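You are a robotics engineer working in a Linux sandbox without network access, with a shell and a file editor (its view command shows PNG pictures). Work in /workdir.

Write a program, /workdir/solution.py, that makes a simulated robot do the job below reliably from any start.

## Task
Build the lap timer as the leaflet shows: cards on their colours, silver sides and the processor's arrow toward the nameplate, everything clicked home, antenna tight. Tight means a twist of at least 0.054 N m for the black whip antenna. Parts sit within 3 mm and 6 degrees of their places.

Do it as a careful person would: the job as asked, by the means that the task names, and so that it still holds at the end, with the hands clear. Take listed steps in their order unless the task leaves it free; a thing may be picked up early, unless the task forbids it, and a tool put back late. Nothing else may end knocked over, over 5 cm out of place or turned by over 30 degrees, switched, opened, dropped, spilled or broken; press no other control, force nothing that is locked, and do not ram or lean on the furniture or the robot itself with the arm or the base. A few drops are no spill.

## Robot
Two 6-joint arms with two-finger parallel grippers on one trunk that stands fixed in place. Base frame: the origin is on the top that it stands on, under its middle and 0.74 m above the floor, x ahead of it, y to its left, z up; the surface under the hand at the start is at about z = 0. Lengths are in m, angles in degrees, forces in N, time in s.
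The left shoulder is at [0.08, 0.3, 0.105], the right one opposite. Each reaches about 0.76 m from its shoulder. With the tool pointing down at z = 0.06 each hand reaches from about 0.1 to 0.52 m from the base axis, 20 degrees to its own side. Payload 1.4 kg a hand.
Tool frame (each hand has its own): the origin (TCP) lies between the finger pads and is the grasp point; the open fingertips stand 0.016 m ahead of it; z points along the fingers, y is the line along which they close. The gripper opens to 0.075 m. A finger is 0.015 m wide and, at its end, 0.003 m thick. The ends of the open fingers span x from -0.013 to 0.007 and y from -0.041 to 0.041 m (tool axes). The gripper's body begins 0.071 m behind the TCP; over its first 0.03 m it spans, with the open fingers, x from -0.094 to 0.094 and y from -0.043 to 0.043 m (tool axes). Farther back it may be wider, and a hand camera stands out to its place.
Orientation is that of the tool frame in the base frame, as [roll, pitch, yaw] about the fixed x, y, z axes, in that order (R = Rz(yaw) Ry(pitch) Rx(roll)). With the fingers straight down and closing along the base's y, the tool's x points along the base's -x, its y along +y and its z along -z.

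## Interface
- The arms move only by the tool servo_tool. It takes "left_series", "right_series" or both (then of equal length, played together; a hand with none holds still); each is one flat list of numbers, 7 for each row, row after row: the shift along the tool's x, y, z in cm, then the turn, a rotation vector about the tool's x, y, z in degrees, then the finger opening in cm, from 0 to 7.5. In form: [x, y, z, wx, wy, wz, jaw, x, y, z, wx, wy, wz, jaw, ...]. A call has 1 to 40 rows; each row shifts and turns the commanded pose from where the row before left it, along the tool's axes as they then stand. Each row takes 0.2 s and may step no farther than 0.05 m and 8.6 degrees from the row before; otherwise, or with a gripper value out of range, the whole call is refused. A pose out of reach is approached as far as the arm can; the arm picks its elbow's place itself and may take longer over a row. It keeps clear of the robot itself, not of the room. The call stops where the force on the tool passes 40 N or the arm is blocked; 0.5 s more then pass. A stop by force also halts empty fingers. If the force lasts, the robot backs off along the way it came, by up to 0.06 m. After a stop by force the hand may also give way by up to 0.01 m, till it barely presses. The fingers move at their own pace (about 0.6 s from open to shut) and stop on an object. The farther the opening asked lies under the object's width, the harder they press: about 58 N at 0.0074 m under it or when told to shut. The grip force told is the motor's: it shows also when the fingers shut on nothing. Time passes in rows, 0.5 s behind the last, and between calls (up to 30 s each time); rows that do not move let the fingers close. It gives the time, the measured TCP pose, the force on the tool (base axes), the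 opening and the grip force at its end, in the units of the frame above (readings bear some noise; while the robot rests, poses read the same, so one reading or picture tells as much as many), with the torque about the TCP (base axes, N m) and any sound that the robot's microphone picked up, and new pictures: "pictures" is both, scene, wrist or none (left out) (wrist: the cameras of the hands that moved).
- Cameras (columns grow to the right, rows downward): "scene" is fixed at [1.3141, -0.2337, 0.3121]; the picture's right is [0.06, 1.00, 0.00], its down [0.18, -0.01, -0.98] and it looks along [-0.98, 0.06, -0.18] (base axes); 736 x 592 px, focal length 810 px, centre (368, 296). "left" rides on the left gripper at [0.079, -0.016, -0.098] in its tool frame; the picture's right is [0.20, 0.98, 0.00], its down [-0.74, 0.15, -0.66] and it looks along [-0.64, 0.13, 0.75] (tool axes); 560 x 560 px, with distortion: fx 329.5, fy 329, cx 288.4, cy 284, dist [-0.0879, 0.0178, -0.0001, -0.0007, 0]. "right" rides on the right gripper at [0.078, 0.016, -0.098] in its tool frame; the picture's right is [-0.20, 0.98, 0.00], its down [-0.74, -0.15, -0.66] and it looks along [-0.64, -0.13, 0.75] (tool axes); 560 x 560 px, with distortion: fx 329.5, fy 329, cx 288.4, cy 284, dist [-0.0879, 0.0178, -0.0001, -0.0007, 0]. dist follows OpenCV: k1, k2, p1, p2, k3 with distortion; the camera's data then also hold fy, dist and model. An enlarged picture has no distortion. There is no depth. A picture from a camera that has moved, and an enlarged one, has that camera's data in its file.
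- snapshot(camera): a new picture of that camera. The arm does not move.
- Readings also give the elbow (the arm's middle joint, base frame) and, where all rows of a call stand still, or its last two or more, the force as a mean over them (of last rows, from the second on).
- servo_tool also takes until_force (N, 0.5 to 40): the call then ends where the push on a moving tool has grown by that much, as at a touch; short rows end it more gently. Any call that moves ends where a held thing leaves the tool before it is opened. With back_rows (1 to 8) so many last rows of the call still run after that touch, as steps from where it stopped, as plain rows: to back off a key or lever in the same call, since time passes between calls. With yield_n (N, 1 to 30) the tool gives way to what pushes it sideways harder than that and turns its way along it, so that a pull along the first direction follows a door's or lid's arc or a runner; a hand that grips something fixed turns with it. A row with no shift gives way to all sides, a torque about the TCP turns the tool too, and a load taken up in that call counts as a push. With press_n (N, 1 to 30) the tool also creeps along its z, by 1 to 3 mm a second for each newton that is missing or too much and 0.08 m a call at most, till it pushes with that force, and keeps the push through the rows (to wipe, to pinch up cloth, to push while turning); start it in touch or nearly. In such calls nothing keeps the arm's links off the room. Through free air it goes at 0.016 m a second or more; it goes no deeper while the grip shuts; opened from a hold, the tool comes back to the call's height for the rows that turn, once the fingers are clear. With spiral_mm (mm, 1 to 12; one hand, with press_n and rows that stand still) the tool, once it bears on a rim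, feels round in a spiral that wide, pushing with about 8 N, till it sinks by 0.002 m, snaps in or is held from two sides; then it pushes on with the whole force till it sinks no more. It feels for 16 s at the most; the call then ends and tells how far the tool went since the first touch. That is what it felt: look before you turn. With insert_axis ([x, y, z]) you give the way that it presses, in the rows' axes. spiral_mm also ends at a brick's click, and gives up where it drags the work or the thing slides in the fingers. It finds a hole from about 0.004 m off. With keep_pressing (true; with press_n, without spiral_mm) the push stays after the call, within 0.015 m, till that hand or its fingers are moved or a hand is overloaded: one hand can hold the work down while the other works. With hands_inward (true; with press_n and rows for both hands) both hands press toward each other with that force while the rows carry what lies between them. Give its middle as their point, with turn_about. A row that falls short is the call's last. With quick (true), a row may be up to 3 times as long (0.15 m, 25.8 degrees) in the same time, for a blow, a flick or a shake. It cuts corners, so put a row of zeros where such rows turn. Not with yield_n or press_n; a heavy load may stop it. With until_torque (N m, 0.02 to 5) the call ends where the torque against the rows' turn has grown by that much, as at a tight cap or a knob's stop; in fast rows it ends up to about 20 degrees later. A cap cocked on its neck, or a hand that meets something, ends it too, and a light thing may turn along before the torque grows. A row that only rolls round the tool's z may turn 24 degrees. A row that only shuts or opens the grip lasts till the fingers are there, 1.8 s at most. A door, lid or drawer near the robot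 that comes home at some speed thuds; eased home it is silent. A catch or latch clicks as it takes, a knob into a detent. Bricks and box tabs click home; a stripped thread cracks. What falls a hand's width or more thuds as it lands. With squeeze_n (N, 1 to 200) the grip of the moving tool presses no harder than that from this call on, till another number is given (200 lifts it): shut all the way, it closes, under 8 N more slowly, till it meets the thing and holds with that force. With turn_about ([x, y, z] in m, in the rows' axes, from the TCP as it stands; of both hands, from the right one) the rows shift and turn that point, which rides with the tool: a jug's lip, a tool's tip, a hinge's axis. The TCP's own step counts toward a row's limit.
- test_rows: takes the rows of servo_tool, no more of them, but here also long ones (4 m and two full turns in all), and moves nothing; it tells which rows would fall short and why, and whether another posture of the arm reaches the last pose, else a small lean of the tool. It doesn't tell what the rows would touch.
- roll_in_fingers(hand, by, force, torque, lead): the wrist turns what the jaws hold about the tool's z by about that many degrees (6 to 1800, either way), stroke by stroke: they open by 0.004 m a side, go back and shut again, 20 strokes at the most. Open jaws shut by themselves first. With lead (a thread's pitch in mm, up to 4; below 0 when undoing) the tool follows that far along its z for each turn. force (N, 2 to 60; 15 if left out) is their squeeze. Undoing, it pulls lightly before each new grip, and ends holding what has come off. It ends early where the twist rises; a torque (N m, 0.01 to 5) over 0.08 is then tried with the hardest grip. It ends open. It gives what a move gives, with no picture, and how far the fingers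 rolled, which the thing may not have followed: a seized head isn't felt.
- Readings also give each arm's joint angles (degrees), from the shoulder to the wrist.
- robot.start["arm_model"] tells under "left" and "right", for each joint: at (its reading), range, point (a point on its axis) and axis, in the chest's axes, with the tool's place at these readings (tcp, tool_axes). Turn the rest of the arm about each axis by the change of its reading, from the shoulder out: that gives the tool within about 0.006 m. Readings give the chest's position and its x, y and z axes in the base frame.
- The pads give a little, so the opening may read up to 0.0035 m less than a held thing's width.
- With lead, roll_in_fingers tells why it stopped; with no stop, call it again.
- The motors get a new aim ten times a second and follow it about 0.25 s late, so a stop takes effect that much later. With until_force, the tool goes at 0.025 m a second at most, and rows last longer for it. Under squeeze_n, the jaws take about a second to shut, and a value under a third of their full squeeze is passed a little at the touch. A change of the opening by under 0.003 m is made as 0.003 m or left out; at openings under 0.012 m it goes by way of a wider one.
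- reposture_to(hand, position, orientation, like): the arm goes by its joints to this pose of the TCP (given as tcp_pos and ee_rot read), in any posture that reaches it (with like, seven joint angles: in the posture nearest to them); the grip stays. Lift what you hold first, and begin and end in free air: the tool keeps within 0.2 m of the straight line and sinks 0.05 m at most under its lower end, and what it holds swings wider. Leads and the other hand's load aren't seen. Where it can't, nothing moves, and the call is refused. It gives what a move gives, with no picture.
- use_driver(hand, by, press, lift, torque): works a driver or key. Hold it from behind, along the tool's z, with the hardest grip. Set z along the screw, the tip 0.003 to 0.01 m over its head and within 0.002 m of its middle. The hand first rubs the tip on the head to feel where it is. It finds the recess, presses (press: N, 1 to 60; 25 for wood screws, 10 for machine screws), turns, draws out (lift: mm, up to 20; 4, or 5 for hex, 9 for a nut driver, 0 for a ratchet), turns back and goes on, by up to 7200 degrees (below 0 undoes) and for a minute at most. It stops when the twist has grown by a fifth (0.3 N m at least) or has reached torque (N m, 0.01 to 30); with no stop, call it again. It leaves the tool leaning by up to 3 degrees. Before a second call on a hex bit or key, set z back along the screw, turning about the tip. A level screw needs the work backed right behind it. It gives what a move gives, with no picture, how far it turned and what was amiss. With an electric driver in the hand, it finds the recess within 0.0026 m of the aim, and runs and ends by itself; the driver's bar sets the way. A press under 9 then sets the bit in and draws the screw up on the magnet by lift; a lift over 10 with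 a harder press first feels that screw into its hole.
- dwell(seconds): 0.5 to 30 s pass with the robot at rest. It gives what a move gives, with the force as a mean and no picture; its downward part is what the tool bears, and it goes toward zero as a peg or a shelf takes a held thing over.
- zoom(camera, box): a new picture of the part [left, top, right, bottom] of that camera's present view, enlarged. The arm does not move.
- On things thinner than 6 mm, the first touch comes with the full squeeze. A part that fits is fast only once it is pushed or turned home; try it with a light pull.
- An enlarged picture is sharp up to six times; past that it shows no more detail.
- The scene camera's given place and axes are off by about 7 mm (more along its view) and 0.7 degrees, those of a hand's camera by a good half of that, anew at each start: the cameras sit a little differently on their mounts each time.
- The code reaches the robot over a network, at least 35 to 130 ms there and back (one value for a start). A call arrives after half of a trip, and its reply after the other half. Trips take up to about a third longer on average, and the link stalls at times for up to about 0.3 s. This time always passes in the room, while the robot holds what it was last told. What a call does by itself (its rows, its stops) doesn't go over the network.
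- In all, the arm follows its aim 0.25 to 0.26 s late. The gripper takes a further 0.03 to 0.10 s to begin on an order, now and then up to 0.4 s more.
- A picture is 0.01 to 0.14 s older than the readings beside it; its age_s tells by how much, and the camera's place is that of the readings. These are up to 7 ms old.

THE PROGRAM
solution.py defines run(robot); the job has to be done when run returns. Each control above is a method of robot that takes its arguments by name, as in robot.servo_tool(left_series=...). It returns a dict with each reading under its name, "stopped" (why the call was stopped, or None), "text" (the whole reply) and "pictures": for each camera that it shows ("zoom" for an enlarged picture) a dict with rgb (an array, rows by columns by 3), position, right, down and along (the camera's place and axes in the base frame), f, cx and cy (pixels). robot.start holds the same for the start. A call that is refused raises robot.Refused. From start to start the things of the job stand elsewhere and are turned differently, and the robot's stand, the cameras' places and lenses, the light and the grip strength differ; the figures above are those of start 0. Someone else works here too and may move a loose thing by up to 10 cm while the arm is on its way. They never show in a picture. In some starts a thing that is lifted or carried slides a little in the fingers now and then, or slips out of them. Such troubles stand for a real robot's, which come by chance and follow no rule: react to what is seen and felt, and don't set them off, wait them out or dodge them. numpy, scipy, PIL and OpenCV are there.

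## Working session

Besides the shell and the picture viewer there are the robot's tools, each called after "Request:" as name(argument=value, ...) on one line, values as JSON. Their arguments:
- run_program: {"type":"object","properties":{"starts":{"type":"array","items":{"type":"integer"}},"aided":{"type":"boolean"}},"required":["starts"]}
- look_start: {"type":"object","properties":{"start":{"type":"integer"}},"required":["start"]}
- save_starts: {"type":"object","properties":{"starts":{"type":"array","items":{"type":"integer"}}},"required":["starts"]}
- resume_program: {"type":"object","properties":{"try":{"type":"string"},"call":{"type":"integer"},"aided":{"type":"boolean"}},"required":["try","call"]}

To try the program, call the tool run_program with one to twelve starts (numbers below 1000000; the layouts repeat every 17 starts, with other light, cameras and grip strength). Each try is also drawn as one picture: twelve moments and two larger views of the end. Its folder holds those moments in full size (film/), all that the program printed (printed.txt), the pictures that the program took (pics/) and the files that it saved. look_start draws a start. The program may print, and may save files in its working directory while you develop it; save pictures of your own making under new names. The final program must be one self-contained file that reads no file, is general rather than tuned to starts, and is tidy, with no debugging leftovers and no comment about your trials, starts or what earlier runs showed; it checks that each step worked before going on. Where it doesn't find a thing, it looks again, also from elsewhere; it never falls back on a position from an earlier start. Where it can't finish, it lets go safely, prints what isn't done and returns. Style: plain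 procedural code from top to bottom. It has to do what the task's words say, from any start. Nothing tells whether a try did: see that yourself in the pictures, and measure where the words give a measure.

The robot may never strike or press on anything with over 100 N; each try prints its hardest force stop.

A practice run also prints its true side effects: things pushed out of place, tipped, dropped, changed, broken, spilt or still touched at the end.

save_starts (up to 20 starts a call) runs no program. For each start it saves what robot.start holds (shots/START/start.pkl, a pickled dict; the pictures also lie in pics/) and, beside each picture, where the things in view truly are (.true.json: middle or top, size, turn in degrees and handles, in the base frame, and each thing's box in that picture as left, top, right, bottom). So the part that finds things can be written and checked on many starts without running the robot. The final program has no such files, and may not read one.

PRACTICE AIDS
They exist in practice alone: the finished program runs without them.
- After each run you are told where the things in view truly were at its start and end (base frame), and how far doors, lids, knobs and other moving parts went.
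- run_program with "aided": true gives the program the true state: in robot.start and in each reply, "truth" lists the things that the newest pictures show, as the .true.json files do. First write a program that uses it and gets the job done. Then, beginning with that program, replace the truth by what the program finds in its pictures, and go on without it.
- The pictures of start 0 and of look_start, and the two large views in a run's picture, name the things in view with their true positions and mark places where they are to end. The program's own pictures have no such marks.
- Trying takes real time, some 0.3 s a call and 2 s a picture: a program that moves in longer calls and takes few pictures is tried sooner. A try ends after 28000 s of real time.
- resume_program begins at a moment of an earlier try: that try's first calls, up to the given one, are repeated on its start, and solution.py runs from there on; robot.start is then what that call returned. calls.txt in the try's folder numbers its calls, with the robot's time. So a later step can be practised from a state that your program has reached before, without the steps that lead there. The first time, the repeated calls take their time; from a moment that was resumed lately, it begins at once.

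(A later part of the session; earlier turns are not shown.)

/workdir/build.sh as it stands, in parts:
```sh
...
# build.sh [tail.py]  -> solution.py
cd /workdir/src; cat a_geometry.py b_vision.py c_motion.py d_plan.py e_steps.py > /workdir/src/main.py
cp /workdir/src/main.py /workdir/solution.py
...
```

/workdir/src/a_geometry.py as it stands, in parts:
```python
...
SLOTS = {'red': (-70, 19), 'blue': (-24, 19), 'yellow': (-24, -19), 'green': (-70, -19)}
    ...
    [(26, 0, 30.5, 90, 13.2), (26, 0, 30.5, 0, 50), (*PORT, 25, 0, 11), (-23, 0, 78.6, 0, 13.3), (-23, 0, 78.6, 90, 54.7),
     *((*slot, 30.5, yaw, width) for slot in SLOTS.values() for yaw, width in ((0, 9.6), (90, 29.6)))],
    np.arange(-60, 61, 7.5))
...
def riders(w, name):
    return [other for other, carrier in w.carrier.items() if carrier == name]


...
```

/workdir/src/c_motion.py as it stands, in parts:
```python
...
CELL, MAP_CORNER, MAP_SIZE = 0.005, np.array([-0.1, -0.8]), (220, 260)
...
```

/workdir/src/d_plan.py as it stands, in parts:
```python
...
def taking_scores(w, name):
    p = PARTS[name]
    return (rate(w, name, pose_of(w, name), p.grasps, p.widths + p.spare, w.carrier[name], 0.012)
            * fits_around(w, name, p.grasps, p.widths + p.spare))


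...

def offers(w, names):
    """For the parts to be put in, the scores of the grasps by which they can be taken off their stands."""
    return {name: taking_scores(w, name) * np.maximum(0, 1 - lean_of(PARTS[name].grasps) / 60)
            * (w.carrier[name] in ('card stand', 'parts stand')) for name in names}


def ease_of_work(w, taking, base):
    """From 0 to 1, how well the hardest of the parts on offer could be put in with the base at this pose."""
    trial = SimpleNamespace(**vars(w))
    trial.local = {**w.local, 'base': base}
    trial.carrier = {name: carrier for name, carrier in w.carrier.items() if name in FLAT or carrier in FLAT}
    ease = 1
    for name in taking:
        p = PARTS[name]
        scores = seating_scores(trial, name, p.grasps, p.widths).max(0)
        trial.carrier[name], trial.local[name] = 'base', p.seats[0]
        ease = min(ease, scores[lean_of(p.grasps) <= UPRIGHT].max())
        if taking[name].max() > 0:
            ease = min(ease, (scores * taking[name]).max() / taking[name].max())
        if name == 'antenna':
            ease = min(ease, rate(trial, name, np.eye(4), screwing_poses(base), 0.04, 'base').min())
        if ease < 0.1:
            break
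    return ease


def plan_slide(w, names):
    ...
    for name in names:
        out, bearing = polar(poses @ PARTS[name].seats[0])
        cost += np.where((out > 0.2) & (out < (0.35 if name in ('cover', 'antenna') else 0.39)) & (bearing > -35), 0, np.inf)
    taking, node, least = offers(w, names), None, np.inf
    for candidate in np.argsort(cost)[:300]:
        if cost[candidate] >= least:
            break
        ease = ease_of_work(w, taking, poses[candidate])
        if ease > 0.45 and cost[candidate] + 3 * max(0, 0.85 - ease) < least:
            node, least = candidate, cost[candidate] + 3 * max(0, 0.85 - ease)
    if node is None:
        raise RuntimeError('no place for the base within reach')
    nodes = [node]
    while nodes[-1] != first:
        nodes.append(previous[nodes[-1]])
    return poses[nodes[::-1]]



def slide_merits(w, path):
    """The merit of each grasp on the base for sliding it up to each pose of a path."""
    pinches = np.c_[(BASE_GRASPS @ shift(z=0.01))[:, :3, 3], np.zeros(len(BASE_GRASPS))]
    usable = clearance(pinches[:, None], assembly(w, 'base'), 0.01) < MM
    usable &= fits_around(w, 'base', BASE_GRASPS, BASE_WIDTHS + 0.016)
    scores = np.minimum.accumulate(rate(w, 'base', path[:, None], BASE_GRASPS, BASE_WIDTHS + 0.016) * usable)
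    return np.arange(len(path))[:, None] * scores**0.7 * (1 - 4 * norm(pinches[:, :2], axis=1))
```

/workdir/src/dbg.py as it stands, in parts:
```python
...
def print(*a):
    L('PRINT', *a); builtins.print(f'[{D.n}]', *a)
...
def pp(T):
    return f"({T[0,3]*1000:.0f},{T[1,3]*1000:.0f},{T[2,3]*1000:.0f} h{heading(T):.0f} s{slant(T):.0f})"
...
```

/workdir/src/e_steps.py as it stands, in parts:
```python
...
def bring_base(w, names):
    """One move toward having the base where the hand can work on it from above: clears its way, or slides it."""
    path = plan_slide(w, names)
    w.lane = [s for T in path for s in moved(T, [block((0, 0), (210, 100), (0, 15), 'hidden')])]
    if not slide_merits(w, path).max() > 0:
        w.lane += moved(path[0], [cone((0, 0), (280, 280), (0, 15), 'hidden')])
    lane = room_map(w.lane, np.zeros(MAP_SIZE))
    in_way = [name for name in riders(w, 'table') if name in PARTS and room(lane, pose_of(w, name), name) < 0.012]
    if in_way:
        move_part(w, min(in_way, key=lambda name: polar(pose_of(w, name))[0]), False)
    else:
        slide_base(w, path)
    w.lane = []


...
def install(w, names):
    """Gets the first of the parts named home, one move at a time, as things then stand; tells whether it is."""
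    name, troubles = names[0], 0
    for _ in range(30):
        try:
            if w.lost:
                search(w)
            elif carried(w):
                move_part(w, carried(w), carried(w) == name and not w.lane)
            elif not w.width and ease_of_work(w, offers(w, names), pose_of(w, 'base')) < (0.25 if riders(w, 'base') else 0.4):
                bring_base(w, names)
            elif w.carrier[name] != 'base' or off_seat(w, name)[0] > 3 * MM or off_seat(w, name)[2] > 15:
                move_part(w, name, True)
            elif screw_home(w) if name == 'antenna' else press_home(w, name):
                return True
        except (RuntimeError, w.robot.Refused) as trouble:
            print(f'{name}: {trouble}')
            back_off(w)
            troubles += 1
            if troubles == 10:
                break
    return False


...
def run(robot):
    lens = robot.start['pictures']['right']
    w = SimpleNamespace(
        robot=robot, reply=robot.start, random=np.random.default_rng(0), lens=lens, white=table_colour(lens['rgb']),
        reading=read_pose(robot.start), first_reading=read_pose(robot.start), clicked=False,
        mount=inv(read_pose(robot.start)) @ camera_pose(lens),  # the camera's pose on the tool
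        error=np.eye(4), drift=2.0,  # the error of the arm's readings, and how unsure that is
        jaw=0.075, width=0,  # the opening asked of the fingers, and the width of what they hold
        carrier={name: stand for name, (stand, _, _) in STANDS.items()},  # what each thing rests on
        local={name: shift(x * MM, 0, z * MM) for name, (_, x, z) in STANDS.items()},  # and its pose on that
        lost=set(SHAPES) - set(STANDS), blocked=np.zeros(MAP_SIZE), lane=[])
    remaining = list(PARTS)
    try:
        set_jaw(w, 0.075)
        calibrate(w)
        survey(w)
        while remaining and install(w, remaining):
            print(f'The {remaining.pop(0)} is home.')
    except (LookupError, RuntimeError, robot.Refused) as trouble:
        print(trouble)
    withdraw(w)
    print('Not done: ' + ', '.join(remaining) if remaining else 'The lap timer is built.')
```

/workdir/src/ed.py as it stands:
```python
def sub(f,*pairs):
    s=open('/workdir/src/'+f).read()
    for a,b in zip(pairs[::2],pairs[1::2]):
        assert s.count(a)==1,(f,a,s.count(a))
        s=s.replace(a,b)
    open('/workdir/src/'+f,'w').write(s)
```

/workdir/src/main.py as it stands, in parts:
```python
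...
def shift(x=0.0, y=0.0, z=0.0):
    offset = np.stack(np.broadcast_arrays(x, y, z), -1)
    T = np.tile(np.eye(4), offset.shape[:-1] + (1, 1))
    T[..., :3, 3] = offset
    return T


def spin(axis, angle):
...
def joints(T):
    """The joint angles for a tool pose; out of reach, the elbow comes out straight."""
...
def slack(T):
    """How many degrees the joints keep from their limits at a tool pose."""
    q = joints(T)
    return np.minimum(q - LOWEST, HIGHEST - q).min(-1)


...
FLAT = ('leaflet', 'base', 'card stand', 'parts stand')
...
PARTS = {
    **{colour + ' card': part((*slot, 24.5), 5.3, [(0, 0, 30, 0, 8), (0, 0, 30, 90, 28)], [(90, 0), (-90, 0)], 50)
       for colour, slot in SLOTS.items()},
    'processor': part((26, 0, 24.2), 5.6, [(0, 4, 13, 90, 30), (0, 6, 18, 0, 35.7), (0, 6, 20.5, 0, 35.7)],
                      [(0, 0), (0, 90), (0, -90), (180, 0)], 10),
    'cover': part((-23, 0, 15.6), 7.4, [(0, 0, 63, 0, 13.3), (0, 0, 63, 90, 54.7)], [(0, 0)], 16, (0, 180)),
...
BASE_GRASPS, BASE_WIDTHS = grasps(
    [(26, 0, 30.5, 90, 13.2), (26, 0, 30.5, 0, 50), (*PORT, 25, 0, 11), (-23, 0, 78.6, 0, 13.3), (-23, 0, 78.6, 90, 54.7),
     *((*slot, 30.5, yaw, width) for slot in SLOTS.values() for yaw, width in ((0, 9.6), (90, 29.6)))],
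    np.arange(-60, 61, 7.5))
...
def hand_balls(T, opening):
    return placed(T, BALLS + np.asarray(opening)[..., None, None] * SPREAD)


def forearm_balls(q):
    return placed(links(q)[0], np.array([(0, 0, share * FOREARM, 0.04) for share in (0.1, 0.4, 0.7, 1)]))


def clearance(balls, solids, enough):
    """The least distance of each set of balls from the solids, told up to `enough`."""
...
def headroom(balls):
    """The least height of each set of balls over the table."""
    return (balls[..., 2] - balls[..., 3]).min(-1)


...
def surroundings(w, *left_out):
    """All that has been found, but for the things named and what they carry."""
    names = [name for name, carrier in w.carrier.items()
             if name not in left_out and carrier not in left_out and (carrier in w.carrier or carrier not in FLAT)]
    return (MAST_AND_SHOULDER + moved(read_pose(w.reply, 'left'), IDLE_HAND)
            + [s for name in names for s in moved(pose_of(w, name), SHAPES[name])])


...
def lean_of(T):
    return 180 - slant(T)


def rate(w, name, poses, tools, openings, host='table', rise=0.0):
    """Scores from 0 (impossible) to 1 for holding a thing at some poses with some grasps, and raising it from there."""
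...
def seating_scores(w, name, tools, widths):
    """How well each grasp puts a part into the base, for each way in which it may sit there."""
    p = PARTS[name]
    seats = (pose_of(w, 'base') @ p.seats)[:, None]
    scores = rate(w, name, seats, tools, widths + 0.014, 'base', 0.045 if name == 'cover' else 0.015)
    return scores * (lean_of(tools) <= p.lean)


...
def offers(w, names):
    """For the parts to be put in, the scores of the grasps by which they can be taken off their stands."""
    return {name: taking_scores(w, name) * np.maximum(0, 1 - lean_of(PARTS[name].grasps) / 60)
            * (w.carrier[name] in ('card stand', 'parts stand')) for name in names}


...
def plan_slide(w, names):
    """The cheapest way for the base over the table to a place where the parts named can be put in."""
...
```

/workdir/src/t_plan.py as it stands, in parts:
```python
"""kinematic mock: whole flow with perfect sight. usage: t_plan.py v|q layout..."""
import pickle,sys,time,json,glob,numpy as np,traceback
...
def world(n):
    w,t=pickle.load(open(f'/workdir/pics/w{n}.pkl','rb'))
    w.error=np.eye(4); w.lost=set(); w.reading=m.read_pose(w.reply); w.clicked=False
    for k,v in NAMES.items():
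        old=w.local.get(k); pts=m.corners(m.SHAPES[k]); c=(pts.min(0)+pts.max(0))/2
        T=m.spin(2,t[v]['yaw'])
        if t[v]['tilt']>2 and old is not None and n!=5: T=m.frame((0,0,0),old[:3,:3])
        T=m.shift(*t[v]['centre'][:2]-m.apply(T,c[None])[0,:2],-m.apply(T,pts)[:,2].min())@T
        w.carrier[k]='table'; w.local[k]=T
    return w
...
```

```bash
cd /workdir/src; cat > /tmp/d4.py <<'E'
import sys; sys.path.insert(0,'/workdir/src')
import main as m, t_plan, numpy as np
from main import *
w=t_plan.world(7); w.local['cover']=shift(.206,.1)@spin(Z,-79); p=plan_slide(w,list(PARTS)); print(*[t_plan.pp(x) for x in p[:5]],t_plan.pp(p[-1]))
r=rate(w,'base',p[:,None],BASE_GRASPS,BASE_WIDTHS+0.016); i=np.argmax(r[0]); print(r[:,i],r[0].max())
T=p[0]@BASE_GRASPS; sl=slack(T)
for i in np.flatnonzero((sl>4)):
    b=np.concatenate([hand_balls(T[i]@shift(z=-k),0.026) for k in (0,.015,.03)])
    print((BASE_GRASPS[i]@shift(z=.01))[:3,3]*1000,lean_of(T[i]),sl[i],headroom(b),clearance(b,surroundings(w,'base'),0.05),clearance(forearm_balls(joints(T[i])),surroundings(w,'base'),0.05))
w=t_plan.world(11); taking=offers(w,list(PARTS))
for yaw in range(-180,180,15):
    B=shift(.34,-.36)@spin(Z,yaw); trial=SimpleNamespace(**vars(w)); trial.local={**w.local,'base':B}; trial.carrier={n:c for n,c in w.carrier.items() if n in FLAT or c in FLAT}; out=[]
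    for name in PARTS:
        p=PARTS[name]; sc=seating_scores(trial,name,p.grasps,p.widths).max(0); trial.carrier[name],trial.local[name]='base',p.seats[0]
        out.append('%s %.1f/%.1f'%(name[:3],sc[lean_of(p.grasps)<=10].max(),(sc*taking[name]).max()/max(1e-9,taking[name].max())))
    print(yaw,*out)
E
python3 /tmp/d4.py
```

```text
(745,-85,0 h45 s0 r718) (725,-85,0 h45 s0 r699) (705,-85,0 h45 s0 r680) (685,-85,0 h45 s0 r661) (665,-85,0 h45 s0 r642) (365,-325,0 h45 s0 r306)
[0.7 0.7 0.7 0.7 0.7 0.7 0.7 0.7 0.2 0.3 0.7 0.7 0.7 0.7 0.7 0.7 0.7 0.7 0.7 0.7 0.7 0.7] 0.6500000000000001
[-70.   19.   30.5] 52.499999999999986 23.52420417836794 0.007312108017691575 0.05 0.05
[-70.   19.   30.5] 60.000000000000014 38.74086194597926 -0.011844210129246208 0.05 0.05
[-24.   19.   30.5] 60.000000000000014 14.29889919019628 -0.011844210129246208 0.05 0.05
[-70.  -19.   30.5] 60.000000000000014 24.686243112116514 -0.011844210129246208 0.05 0.05
-180 red 1.0/0.9 blu 1.0/0.8 yel 1.0/1.0 gre 1.0/0.1 pro 1.0/0.0 cov 1.0/0.0 log 1.0/0.8 ant 1.0/0.7
-165 red 1.0/0.7 blu 1.0/0.3 yel 1.0/1.0 gre 1.0/0.1 pro 1.0/0.0 cov 1.0/0.0 log 1.0/0.8 ant 1.0/0.7
-150 red 1.0/0.3 blu 1.0/0.3 yel 1.0/1.0 gre 1.0/0.2 pro 1.0/0.0 cov 1.0/0.0 log 1.0/0.8 ant 1.0/0.7
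-135 red 1.0/0.1 blu 1.0/0.3 yel 1.0/1.0 gre 1.0/0.3 pro 1.0/0.0 cov 1.0/0.0 log 1.0/0.8 ant 1.0/0.7
-120 red 1.0/0.1 blu 1.0/0.3 yel 1.0/1.0 gre 1.0/0.3 pro 1.0/0.0 cov 1.0/0.0 log 1.0/0.8 ant 1.0/0.7
-105 red 1.0/0.2 blu 1.0/0.3 yel 1.0/1.0 gre 1.0/0.3 pro 1.0/0.0 cov 1.0/0.0 log 1.0/0.8 ant 1.0/0.7
-90 red 1.0/0.3 blu 1.0/0.2 yel 1.0/1.0 gre 1.0/0.3 pro 1.0/0.0 cov 1.0/0.0 log 1.0/0.8 ant 1.0/0.7
-75 red 1.0/0.5 blu 1.0/0.0 yel 1.0/1.0 gre 1.0/0.3 pro 1.0/0.0 cov 1.0/0.0 log 1.0/0.8 ant 1.0/0.7
-60 red 1.0/0.7 blu 1.0/0.0 yel 1.0/1.0 gre 1.0/0.3 pro 1.0/0.0 cov 1.0/0.0 log 1.0/0.8 ant 1.0/0.7
-45 red 1.0/0.7 blu 1.0/0.0 yel 1.0/1.0 gre 1.0/0.1 pro 1.0/0.0 cov 1.0/0.0 log 1.0/0.8 ant 1.0/0.7
-30 red 1.0/0.9 blu 1.0/0.7 yel 1.0/1.0 gre 1.0/0.1 pro 1.0/0.0 cov 1.0/0.0 log 1.0/0.8 ant 1.0/0.7
-15 red 1.0/0.9 blu 1.0/0.8 yel 1.0/1.0 gre 1.0/0.1 pro 1.0/0.0 cov 1.0/0.0 log 1.0/0.8 ant 1.0/0.7
0 red 1.0/0.9 blu 1.0/0.8 yel 1.0/1.0 gre 1.0/0.1 pro 1.0/0.0 cov 1.0/0.0 log 1.0/0.6 ant 1.0/0.7
15 red 1.0/0.9 blu 1.0/0.8 yel 1.0/0.5 gre 1.0/0.1 pro 1.0/0.0 cov 1.0/0.0 log 1.0/0.0 ant 1.0/0.7
30 red 1.0/0.2 blu 1.0/0.8 yel 1.0/0.2 gre 1.0/0.1 pro 1.0/0.0 cov 1.0/0.0 log 1.0/0.0 ant 1.0/0.7
45 red 1.0/0.0 blu 1.0/0.0 yel 1.0/0.2 gre 1.0/0.3 pro 1.0/0.0 cov 1.0/0.0 log 0.9/0.0 ant 1.0/0.7
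60 red 1.0/0.1 blu 1.0/0.0 yel 1.0/0.2 gre 1.0/0.3 pro 1.0/0.0 cov 1.0/0.0 log 1.0/0.0 ant 1.0/0.7
75 red 1.0/0.1 blu 1.0/0.3 yel 1.0/0.2 gre 1.0/0.3 pro 1.0/0.0 cov 1.0/0.0 log 1.0/0.1 ant 1.0/0.7
90 red 1.0/0.1 blu 1.0/0.3 yel 1.0/0.2 gre 1.0/0.3 pro 1.0/0.0 cov 1.0/0.0 log 1.0/0.8 ant 1.0/0.7
105 red 1.0/0.1 blu 1.0/0.3 yel 1.0/0.2 gre 1.0/0.3 pro 1.0/0.0 cov 1.0/0.0 log 1.0/0.8 ant 1.0/0.7
120 red 1.0/0.5 blu 1.0/0.4 yel 1.0/0.2 gre 1.0/0.3 pro 1.0/0.0 cov 1.0/0.0 log 1.0/0.8 ant 1.0/0.7
135 red 1.0/0.9 blu 1.0/0.8 yel 1.0/0.3 gre 1.0/0.2 pro 1.0/0.0 cov 1.0/0.0 log 1.0/0.8 ant 1.0/0.7
150 red 1.0/0.9 blu 1.0/0.8 yel 1.0/1.0 gre 1.0/0.1 pro 1.0/0.0 cov 1.0/0.0 log 1.0/0.8 ant 1.0/0.7
165 red 1.0/0.9 blu 1.0/0.8 yel 1.0/1.0 gre 1.0/0.1 pro 1.0/0.0 cov 1.0/0.0 log 1.0/0.5 ant 1.0/0.7
```

```bash
cd /workdir/src; python3 - <<'E'
from ed import sub
sub('a_geometry.py',
"""     *((*slot, 30.5, yaw, width) for slot in SLOTS.values() for yaw, width in ((0, 9.6), (90, 29.6)))],""",
"""     *((*slot, z, yaw, width) for z in (30.5, 31.7) for slot in SLOTS.values() for yaw, width in ((0, 9.6), (90, 29.6)))],""")
sub('d_plan.py',
"(BASE_GRASPS @ shift(z=0.01))","(BASE_GRASPS @ shift(z=0.012))",
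"""    return {name: taking_scores(w, name) * np.maximum(0, 1 - lean_of(PARTS[name].grasps) / 60)
            * (w.carrier[name] in ('card stand', 'parts stand')) for name in names}
""","""    trial, taking = imagined(w), {}
    for name in names:
        taking[name] = np.zeros(len(PARTS[name].grasps))
        if w.carrier[name] in ('card stand', 'parts stand'):
            taking[name] = taking_scores(trial, name) * np.maximum(0, 1 - lean_of(PARTS[name].grasps) / 60)
            del trial.carrier[name]
    return taking
""",
"""    trial = SimpleNamespace(**vars(w))
    trial.local = {**w.local, 'base': base}
    trial.carrier = {name: carrier for name, carrier in w.carrier.items() if name in FLAT or carrier in FLAT}
    ease = 1
""","""    trial, ease = imagined(w), 1
    trial.local['base'] = base
""",
"def offers(w, names):",'''def imagined(w):
    """A copy of what is known, to try things out in; loose parts are left out, as they can be cleared away."""
    carrier = {name: carrier for name, carrier in w.carrier.items() if name in FLAT or carrier in FLAT}
    return SimpleNamespace(**{**vars(w), 'carrier': carrier, 'local': dict(w.local)})


def offers(w, names):''',
"""        if ease > 0.45 and cost[candidate] + 3 * max(0, 0.85 - ease) < least:
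            node, least = candidate, cost[candidate] + 3 * max(0, 0.85 - ease)
""","""        total = cost[candidate] + 3 * max(0, 0.85 - ease) + 10 * max(0, 0.5 - ease)
        if ease > 0.1 and total < least:
            node, least, w.ease = candidate, total, min(ease, 0.55)
""")
sub('e_steps.py',
"< (0.25 if riders(w, 'base') else 0.4):","< w.ease * (0.4 if riders(w, 'base') else 0.75):",
"""    path = plan_slide(w, names)
""","""    path = plan_slide(w, names)
    if len(path) == 1:
        return
""",
"blocked=np.zeros(MAP_SIZE), lane=[])","blocked=np.zeros(MAP_SIZE), lane=[], ease=0.55)")
sub('t_plan.py',"w.clicked=False","w.clicked=False; w.ease=0.55")
E
cd ..; ./build.sh dbg.py; cd src; (OMP_NUM_THREADS=1 python3 t_plan.py q 0 3 6 7 > /tmp/a.txt 2>&1 &  OMP_NUM_THREADS=1 python3 t_plan.py q 11 > /tmp/b.txt 2>&1; wait); cut -c1-600 /tmp/a.txt /tmp/b.txt | sed -E 's/,0 h/ h/g; s/ s0//g; s/ goal \([^)]*\)//g'
```

```text
1523 /workdir/solution.py
0 left [] 8s calls 266 rows 1496 pics 95 slack (3.8, 'grip base')
    put processor lean0 w30 table(279,-273 h-29 r221); slide 10 (485,-108 h91 r466)->(405,-288 h91 r345); put cover lean45 w13 table(508,-96 h141 r493)
3 left [] 17s calls 245 rows 1312 pics 95 slack (5.9, 'put cover')
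    slide 4 (277,-200 h-179 r239)->(317,-180 h166 r284); put yellow card lean15 w8 base; put log stick lean22 w9 base; put antenna lean45 w10 base
6 left [] 4s calls 274 rows 1531 pics 104 slack (3.1, 'grip processor')
    slide 9 (451,-111 h-47 r434)->(371,-191 h-107 r330); put yellow card lean23 w8 base; pull (722,36 h175 r742); pull (684,17 h175 r700); pull (647,-2 h175 r658); put cover lean60 w13 table(519,-241 h-104 r463)
7 left ['processor', 'cover', 'log stick', 'antenna'] 11s calls 175 rows 818 pics 46 slack (-174.7, 'grip processor')
    put cover lean15 w13 table(206,100 h-79 r425); slide 22 (745,-85 h45 r718)->(365,-325 h45 r306); !!processor: there is no free way for the hand; !!processor: there is no free way for the hand; !!processor: there is no free way for the hand; !!processor: there is no free way for the hand; !!processor: there is no free way for the hand; !!processor: there is no free way for the hand; !!processor: there is no free way for the hand; !!processor: there is no free way for the hand; !!processor: there is no free way for the hand; !!processor: there is 
11 left [] 18s calls 247 rows 1294 pics 101 slack (3.2, 'put red card')
    slide 3 (288,-185 h-114 r255)->(308,-185 h-99 r273); put red card lean15 w28 base; put blue card lean45 w8 base; put log stick lean23 w9 base; put antenna lean45 w10 base
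```

```bash
cd /workdir; ls; wc -l src/*.py; cat build.sh; cat src/a_geometry.py
```

```text
build.sh
dev
lg.sh
mont.py
pics
runs
shots
solution.py
src
start0
tab.py
   360 src/a_geometry.py
   331 src/b_vision.py
   192 src/c_motion.py
   175 src/d_plan.py
   151 src/dbg.py
   314 src/e_steps.py
     6 src/ed.py
  1372 src/main.py
    10 src/t_map.py
    67 src/t_plan.py
    45 src/t_survey.py
  3023 total
#!/bin/bash
# build.sh [tail.py]  -> solution.py
cd /workdir/src; cat a_geometry.py b_vision.py c_motion.py d_plan.py e_steps.py > /workdir/src/main.py
cp /workdir/src/main.py /workdir/solution.py
for t in "$@"; do cat /workdir/src/$t >> /workdir/solution.py; done
python3 -c "import ast;ast.parse(open('/workdir/solution.py').read())"; wc -l /workdir/solution.py
"""Builds the lap timer with the right arm, guided by the camera on its hand.

Lengths are in m and angles in degrees; only the tables of shapes are written in mm.
A pose is a 4x4 matrix, and most helpers take whole arrays of poses.
All that the program knows about the robot and the table is kept in the namespace `w`.
A step that finds something amiss raises RuntimeError and is then taken up again.
"""
from itertools import product
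from types import SimpleNamespace

import cv2
import numpy as np
from numpy.linalg import inv, norm
from scipy import ndimage, sparse
from scipy.sparse.csgraph import dijkstra
from scipy.spatial import ConvexHull
from scipy.spatial.transform import Rotation

X, Y, Z = range(3)
MM = 0.001


# ---------------------------------------------------------------------------------------- poses

def shift(x=0.0, y=0.0, z=0.0):
    offset = np.stack(np.broadcast_arrays(x, y, z), -1)
    T = np.tile(np.eye(4), offset.shape[:-1] + (1, 1))
    T[..., :3, 3] = offset
    return T


def spin(axis, angle):
    angle = np.radians(angle)
    T = shift(np.zeros(angle.shape))
    i, j = (axis + 1) % 3, (axis + 2) % 3
    T[..., i, i] = T[..., j, j] = np.cos(angle)
    T[..., j, i], T[..., i, j] = np.sin(angle), -np.sin(angle)
    return T


def frame(position, axes):
    T = shift(*position)
    T[:3, :3] = axes
    return T


def apply(T, points):
    return points @ T[..., :3, :3].swapaxes(-1, -2) + T[..., None, :3, 3]


def twist(T):
    """A pose as six numbers: its shift and its rotation vector."""
    return np.r_[T[:3, 3], Rotation.from_matrix(T[:3, :3]).as_rotvec(degrees=True)]


def untwist(x):
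    return frame(x[:3], Rotation.from_rotvec(x[3:], degrees=True).as_matrix())


def adjoint(T):
    """Carries small twists from the frame T into the frame in which T is given."""
    R = T[:3, :3]
    return np.block([[R, np.radians(np.cross(T[:3, 3], R.T).T)], [np.zeros((3, 3)), R]])


def heading(T):
    return np.degrees(np.arctan2(T[..., 1, 0], T[..., 0, 0]))


def slant(T):
    """How far a pose's z axis leans from upright."""
    return np.degrees(np.arccos(np.clip(T[..., 2, 2], -1, 1)))


def level(T):
    return shift(T[0, 3], T[1, 3]) @ spin(Z, heading(T))


# ------------------------------------------------------------------------------------------ arm

SHOULDER = np.array([0.06, -0.3, 0.105])
REACH_OUT, UPPER_ARM, FOREARM, CRANK, WRIST = 0.02, 0.264, 0.2523, 13.77, 0.074
TOOL = shift(0.044, 0, 0.1663)
LOWEST = np.array([-148, -88, 26, -88, 2, -118])
HIGHEST = np.array([173, 118, 175, 88, 178, 118])


def links(q):
    """The frames of the elbow, the wrist and the tool at the joint angles q."""
    q = np.moveaxis(q, -1, 0)
    shoulder = shift(*SHOULDER) @ spin(Z, q[0]) @ shift(REACH_OUT) @ spin(Y, q[1])
    elbow = shoulder @ shift(z=UPPER_ARM) @ spin(Y, q[2] - CRANK)
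    wrist = elbow @ shift(z=FOREARM) @ spin(Y, q[3] + CRANK)
    return elbow, wrist, wrist @ shift(z=WRIST) @ spin(X, q[4] - 90) @ spin(Z, q[5]) @ TOOL


def tool_at(q):
    return links(q)[2]


def joints(T):
    """The joint angles for a tool pose; out of reach, the elbow comes out straight."""
    x, y, z = np.moveaxis((T @ inv(TOOL))[..., :3, 3] - SHOULDER, -1, 0)
    pan = np.arctan2(y, x)
    R = spin(Z, -np.degrees(pan)) @ T
    pitch = np.arctan2(R[..., 0, 2], R[..., 2, 2]) % (2 * np.pi)
    out, up = np.hypot(x, y) - REACH_OUT - WRIST * np.sin(pitch), z - WRIST * np.cos(pitch)
    bend = np.arccos(np.clip((out**2 + up**2 - UPPER_ARM**2 - FOREARM**2) / (2 * UPPER_ARM * FOREARM), -1, 1))
    lift = np.arctan2(out, up) - np.arctan2(FOREARM * np.sin(bend), UPPER_ARM + FOREARM * np.cos(bend))
    q = [pan, lift, bend, pitch - lift - bend,
         np.arccos(np.clip(R[..., 1, 2], -1, 1)), np.arctan2(R[..., 1, 0], R[..., 1, 1])]
    return np.degrees(np.stack(q, -1)) + (0, 0, CRANK, -CRANK, 0, 0)


def slack(T):
    """How many degrees the joints keep from their limits at a tool pose."""
    q = joints(T)
    return np.minimum(q - LOWEST, HIGHEST - q).min(-1)


def polar(T):
    """Distance and bearing of a pose from the shoulder, seen from above."""
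    x, y = T[..., 0, 3] - SHOULDER[0], T[..., 1, 3] - SHOULDER[1]
    return np.hypot(x, y), np.degrees(np.arctan2(y, x))


def downward(yaw, lean=0):
    """The tool pointing down, its fingers leaning toward the direction yaw."""
    return spin(Z, yaw) @ spin(Y, 180 - np.asarray(lean))


def within_reach(T):
    """The tool pose T, leaned outward no more than the wrist's range demands."""
    outward = shift(*T[:3, 3]) @ spin(Z, polar(T)[1])
    options = outward @ spin(Y, -np.arange(0, 40, 1.5)) @ inv(outward) @ T
    return options[np.argmax(np.minimum(slack(options), 3))]


# --------------------------------------------------------------------------------------- shapes

def solid(corners, paint):
    points = np.array(corners, float) * MM
    return SimpleNamespace(points=points, planes=np.unique(ConvexHull(points).equations.round(7), axis=0), paint=paint)


def block(centre, size, heights, paint, bevel=0.0):
    middle, half = np.array([*centre, np.mean(heights)]), np.array([*size, np.ptp(heights)]) / 2
    return solid([middle + (half - cut) * sign
                  for sign in product((-1, 1), repeat=3) for cut in bevel * (1 - np.eye(3))], paint)


def cone(centre, radii, heights, paint, sides=16):
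    angles = np.arange(sides) * 2 * np.pi / sides
    return solid([(centre[0] + r * np.sin(a), centre[1] + r * np.cos(a), z)
                  for r, z in zip(radii, heights) for a in angles], paint)


def decal(corners, height, paint):
    return solid([(x, y, z) for x, y in corners for z in (height - 0.02, height + 0.03)], paint)


def patch(centre, size, height, paint):
    return decal(centre + np.array(list(product((-0.5, 0.5), repeat=2))) * size, height, paint)


def moved(T, solids):
    back = inv(T)
    return [SimpleNamespace(points=apply(T, s.points), planes=s.planes @ back, paint=s.paint) for s in solids]


def corners(solids):
    return np.vstack([s.points for s in solids])


def grid(solids, step):
    """Points that fill the box around some solids."""
    low, high = corners(solids).min(0), corners(solids).max(0)
    return np.array(list(product(*(np.linspace(a, b, int((b - a) / step) + 2) for a, b in zip(low, high)))))


def card(colour):
    return [block((0, 1.9), (27.75, 4), (6.3, 31), colour, 0.3), block((0, 0), (27.85, 8), (30.2, 36), colour, 0.5),
            block((0, -2.05), (25.9, 3.9), (6.3, 28.9), 'silver'), block((0, 0), (24, 4), (0, 6.3), 'black')]


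def hand_shape(opening):
    """The fingers' four sections on either side, from the tips up, and then the gripper's body."""
    cuts = [(16, -5.1, 5.3, 0.3, 3), (6.2, -12.8, 5.75, -0.1, 4.5), (-12, -28.7, 6.35, 0.6, 7.3),
            (-25, -40, 6.35, 1.2, 13), (-45, -94, 6.35, 3, 27), (-62, -94, 8, 3, 40)]
    fingers = [solid([(x, side * (opening / MM / 2 + y), z) for z, back, front, inner, outer in pair
                      for x, y in ((back, inner), (back, inner + 2), (front, inner), (front, outer))], 'hidden')
               for pair in zip(cuts, cuts[1:]) for side in (-1, 1)]
    return fingers + [block((-42, 0), (104, 96), (-160, -60), 'hidden')]


# Each thing's frame lies at the middle of its foot. The base has its nameplate toward -y and the
# antenna toward +x; a part that sits right in it is turned the same way.
SLOTS = {'red': (-70, 19), 'blue': (-24, 19), 'yellow': (-24, -19), 'green': (-70, -19)}
PORT, STUD = (81.1, -26.05), (81.1, 24.1)
LEAFLET_FACE = shift(0, -0.0965) @ spin(X, 60)
SHAPES = {
    'base': [
        *(patch((x, y - 1.55), (38.1, 25.15), 23, colour) for colour, (x, y) in SLOTS.items()),
        *(block(slot, (29.6, 9.6), (23, 29.8), 'black') for slot in SLOTS.values()),
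        block((0, 0), (210, 100), (0, 15.6), 'grey', 1.9),
        solid([(-23 + i * (71.5 - cut), j * (40.5 - cut), z) for i, j in product((-1, 1), repeat=2)
               for cut, z in ((0, 15.6), (0, 19.85), (2.5, 23))], 'dark'),
        block((26, 0), (13.2, 50), (23, 29.8), 'black'), decal([(18.9, -31), (33.3, -31), (26.1, -37.1)], 23, 'white'),
        *(patch((26.1 + side * 16.3, 0), (0.64, 59.6), 23, 'white') for side in (-1, 1)),
        *(patch((26.1, side * 29.8), (32.6, 0.64), 23, 'white') for side in (-1, 1)),
        block(PORT, (18.4, 11), (15.6, 26), 'black'),
        cone(STUD, (3.3, 3.3), (15.6, 24.5), 'yellow'), cone(STUD, (5.75, 5.75), (15.6, 18.2), 'yellow', 6)],
    'card stand': [block((0, 0), (200, 40), (0, 6), 'dark', 1.2),
                   *(block((x, 0), (31, 10.6), (6, 12.6), 'black') for x in (-75, -25, 25, 75))],
    'parts stand': [block((0, 0), (200, 66), (0, 6.1), 'dark', 1.2), block((-5, 0), (19.5, 12.2), (6.1, 18), 'black'),
                    block((58, 0), (13.6, 51.5), (6.1, 12.9), 'black')],
    'leaflet': [
        *moved(LEAFLET_FACE, [
            *(patch((119 + 0.69 * x, 48 + 0.69 * y), (27, 18), 0.2, colour)
              for colour, (x, y) in zip(SLOTS, ((-91, 19), (-46, 19), (-46, -19), (-91, -19)))),
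            patch((103, 48.5), (144, 69), 0.1, 'dark'),
            decal([(-159, 47), (-140, 74), (-42, 42), (-55, 12)], 0.1, 'dark'),
            decal([(-196, 218), (-183, 245), (-104, 222), (-115, 197)], 0.1, 'dark')]),
        solid([(x, y, z) for x in (-210, 210) for y, z in ((-96.5, 0), (56.5, 265), (96.5, 0))], 'white')],
    **{colour + ' card': card(colour) for colour in SLOTS},
    'processor': [block((0, 0), (29.8, 56), (5.9, 10.1), 'purple', 0.2), block((0, 6), (30, 35.7), (10.1, 20), 'black'),
                  decal([(-8.2, -15), (8.2, -15), (0, -26.4)], 10.1, 'white'), block((0, 0), (8, 44), (0, 5.9), 'black')],
    'cover': [block((0, 0), (54.7, 13.3), (52.5, 70), 'teal', 1.9), block((0, 0), (150, 88), (0, 52.5), 'clear'),
              *(block((0, side * 44), (150, 0.85), (0, 4.1), 'dark') for side in (-1, 1)),
              *(block((side * 74.6, 0), (0.85, 88.8), (0, 4.1), 'dark') for side in (-1, 1))],
    'log stick': [block((0, 0), (17.5, 8.8), (11.5, 45), 'orange', 1.15), block((0, 0), (12, 4.5), (0, 11.5), 'silver')],
    'antenna': [cone((0, 0), (5.56, 3.9), (20.3, 106), 'black'), cone((0, 0), (8.05, 8.05), (0, 20.3), 'black')]}
FLAT = ('leaflet', 'base', 'card stand', 'parts stand')
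STANDS = {'green card': ('card stand', 25, 7), 'red card': ('card stand', -25, 7), 'blue card': ('card stand', 75, 7),
          'yellow card': ('card stand', -75, 7), 'log stick': ('parts stand', -5, 7), 'antenna': ('parts stand', -68, 6)}
MAST_AND_SHOULDER = [cone((0, 0), (55, 55), (0, 700), 'hidden'), cone(SHOULDER[:2] / MM, (70, 70), (0, 120), 'hidden')]
IDLE_HAND = [block((0, 0), (210, 100), (-260, 20), 'hidden')]


def grasps(grips, leans):
    """Tool poses on a thing, and its width there, for grips given as (x, y, z, closing direction, width)."""
    options = [(shift(x * MM, y * MM, z * MM) @ downward(yaw + flip, lean) @ shift(z=-10 * MM), width * MM)
               for (x, y, z, yaw, width), flip, lean in product(grips, (0, 180), leans)]
    return np.array([pose for pose, _ in options]), np.array([width for _, width in options])


def part(seat, entry, grips, rests, lean, turns=(0,), spare=16):
    """entry: how deep it goes in; rests: how it may lie on the table, as turns about x and y;
    lean: how far the hand may lean to put it in; turns: how it may be turned in its seat;
    spare: how much wider than the part the fingers open."""
    poses, widths = grasps(grips, np.arange(-180, 180, 7.5))
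    return SimpleNamespace(seats=shift(*np.array(seat) * MM) @ spin(Z, turns), entry=entry * MM, grasps=poses, widths=widths,
                           rests=np.array([spin(X, a) @ spin(Y, b) for a, b in rests]), lean=lean, spare=spare * MM)


# The parts, in the leaflet's order.
PARTS = {
    **{colour + ' card': part((*slot, 24.5), 5.3, [(0, 0, 30, 0, 8), (0, 0, 30, 90, 28)], [(90, 0), (-90, 0)], 50)
       for colour, slot in SLOTS.items()},
    'processor': part((26, 0, 24.2), 5.6, [(0, 4, 13, 90, 30), (0, 6, 18, 0, 35.7), (0, 6, 20.5, 0, 35.7)],
                      [(0, 0), (0, 90), (0, -90), (180, 0)], 10),
    'cover': part((-23, 0, 15.6), 7.4, [(0, 0, 63, 0, 13.3), (0, 0, 63, 90, 54.7)], [(0, 0)], 16, (0, 180)),
    'log stick': part((*PORT, 17.7), 8.3, [(0, 0, 39, 0, 8.8), (0, 0, 39, 90, 17.5)], [(90, 0), (-90, 0)], 50),
    'antenna': part((*STUD, 19.5), 5, [(0, 0, 56, yaw, 9.6) for yaw in (0, 45, 90, 135)], [(90, 0)], 50,
                    np.arange(0, 360, 30), 36)}
BASE_GRASPS, BASE_WIDTHS = grasps(
    [(26, 0, 30.5, 90, 13.2), (26, 0, 30.5, 0, 50), (*PORT, 25, 0, 11), (-23, 0, 78.6, 0, 13.3), (-23, 0, 78.6, 90, 54.7),
     *((*slot, z, yaw, width) for z in (30.5, 31.7) for slot in SLOTS.values() for yaw, width in ((0, 9.6), (90, 29.6)))],
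    np.arange(-60, 61, 7.5))

# The hand as balls (x, y, z, radius); those of a finger move out with the opening.
FINGER = [(x, r, z, r) for z, r, row in (
    (14, 2, (-3, 3)), (9, 2.5, (-8, -2, 3)), (3, 3, (-12, -5, 2)), (-5, 4, (-19, -9, 1)), (-14, 5, (-26, -13, 0)),
    (-25, 8, (-34, -17, -1)), (-37, 12, (-60, -40, -20, -3)), (-52, 18, (-82, -56, -30, -6))) for x in row]
BODY = [*((x, y, -85, 36) for x in (-68, -20) for y in (-22, 22)), (-44, 0, -125, 52), (-44, 0, -170, 50),
        (87, 18, -108, 26), (45, 10, -112, 28)]
BALLS = np.array(FINGER + [(x, -y, z, r) for x, y, z, r in FINGER] + BODY) * MM
SPREAD = np.outer(np.repeat([0.5, -0.5, 0], [len(FINGER), len(FINGER), len(BODY)]), (0, 1, 0, 0))


def placed(T, balls):
    centres = apply(T, balls[..., :3])
    return np.concatenate([centres, np.broadcast_to(balls[..., 3:], centres.shape[:-1] + (1,))], -1)


def hand_balls(T, opening):
    return placed(T, BALLS + np.asarray(opening)[..., None, None] * SPREAD)


def forearm_balls(q):
    return placed(links(q)[0], np.array([(0, 0, share * FOREARM, 0.04) for share in (0.1, 0.4, 0.7, 1)]))


def clearance(balls, solids, enough):
    """The least distance of each set of balls from the solids, told up to `enough`."""
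    flat = balls.reshape(-1, 4)
    gaps = np.full(len(flat), enough)
    low, high = (flat[:, :3] - flat[:, 3:] - enough).T.copy(), (flat[:, :3] + flat[:, 3:] + enough).T.copy()
    for s in solids:
        near = np.flatnonzero(((low < s.points.max(0)[:, None]) & (high > s.points.min(0)[:, None])).all(0))
        distance = (flat[near, :3] @ s.planes[:, :3].T + s.planes[:, 3]).max(1) - flat[near, 3]
        gaps[near] = np.minimum(gaps[near], distance)
    return gaps.reshape(balls.shape[:-1]).min(-1)


def headroom(balls):
    """The least height of each set of balls over the table."""
    return (balls[..., 2] - balls[..., 3]).min(-1)


# -------------------------------------------------------------------------- what is known so far

def read_pose(reply, hand='right'):
    return frame(reply[hand + '_tcp_pos'], Rotation.from_euler('xyz', reply[hand + '_ee_rot'], degrees=True).as_matrix())


def unrolled(T):
    """The frame of the arm's last link before the roll; in it, the readings' error changes least."""
    return T @ shift(-TOOL[0, 3]) @ spin(Z, -joints(T)[..., 5])


def corrected(T, error):
    link = unrolled(T)
    return link @ error @ inv(link) @ T


def tool_pose(w):
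    """Where the tool truly is, as far as the pictures have shown."""
    return corrected(w.reading, w.error)


def pose_of(w, name):
    if name == 'table':
        return np.eye(4)
    if name == 'hand':
        return tool_pose(w)
    return pose_of(w, w.carrier[name]) @ w.local[name]


def assign(w, name, carrier, T):
    w.carrier[name], w.local[name] = carrier, inv(pose_of(w, carrier)) @ T


def riders(w, name):
    return [other for other, carrier in w.carrier.items() if carrier == name]


def assembly(w, name):
    """A thing with all that it carries, in its own frame."""
    return SHAPES[name] + [s for rider in riders(w, name) for s in moved(w.local[rider], SHAPES[rider])]


def surroundings(w, *left_out):
    """All that has been found, but for the things named and what they carry."""
    names = [name for name, carrier in w.carrier.items()
             if name not in left_out and carrier not in left_out and (carrier in w.carrier or carrier not in FLAT)]
    return (MAST_AND_SHOULDER + moved(read_pose(w.reply, 'left'), IDLE_HAND)
            + [s for name in names for s in moved(pose_of(w, name), SHAPES[name])])
```

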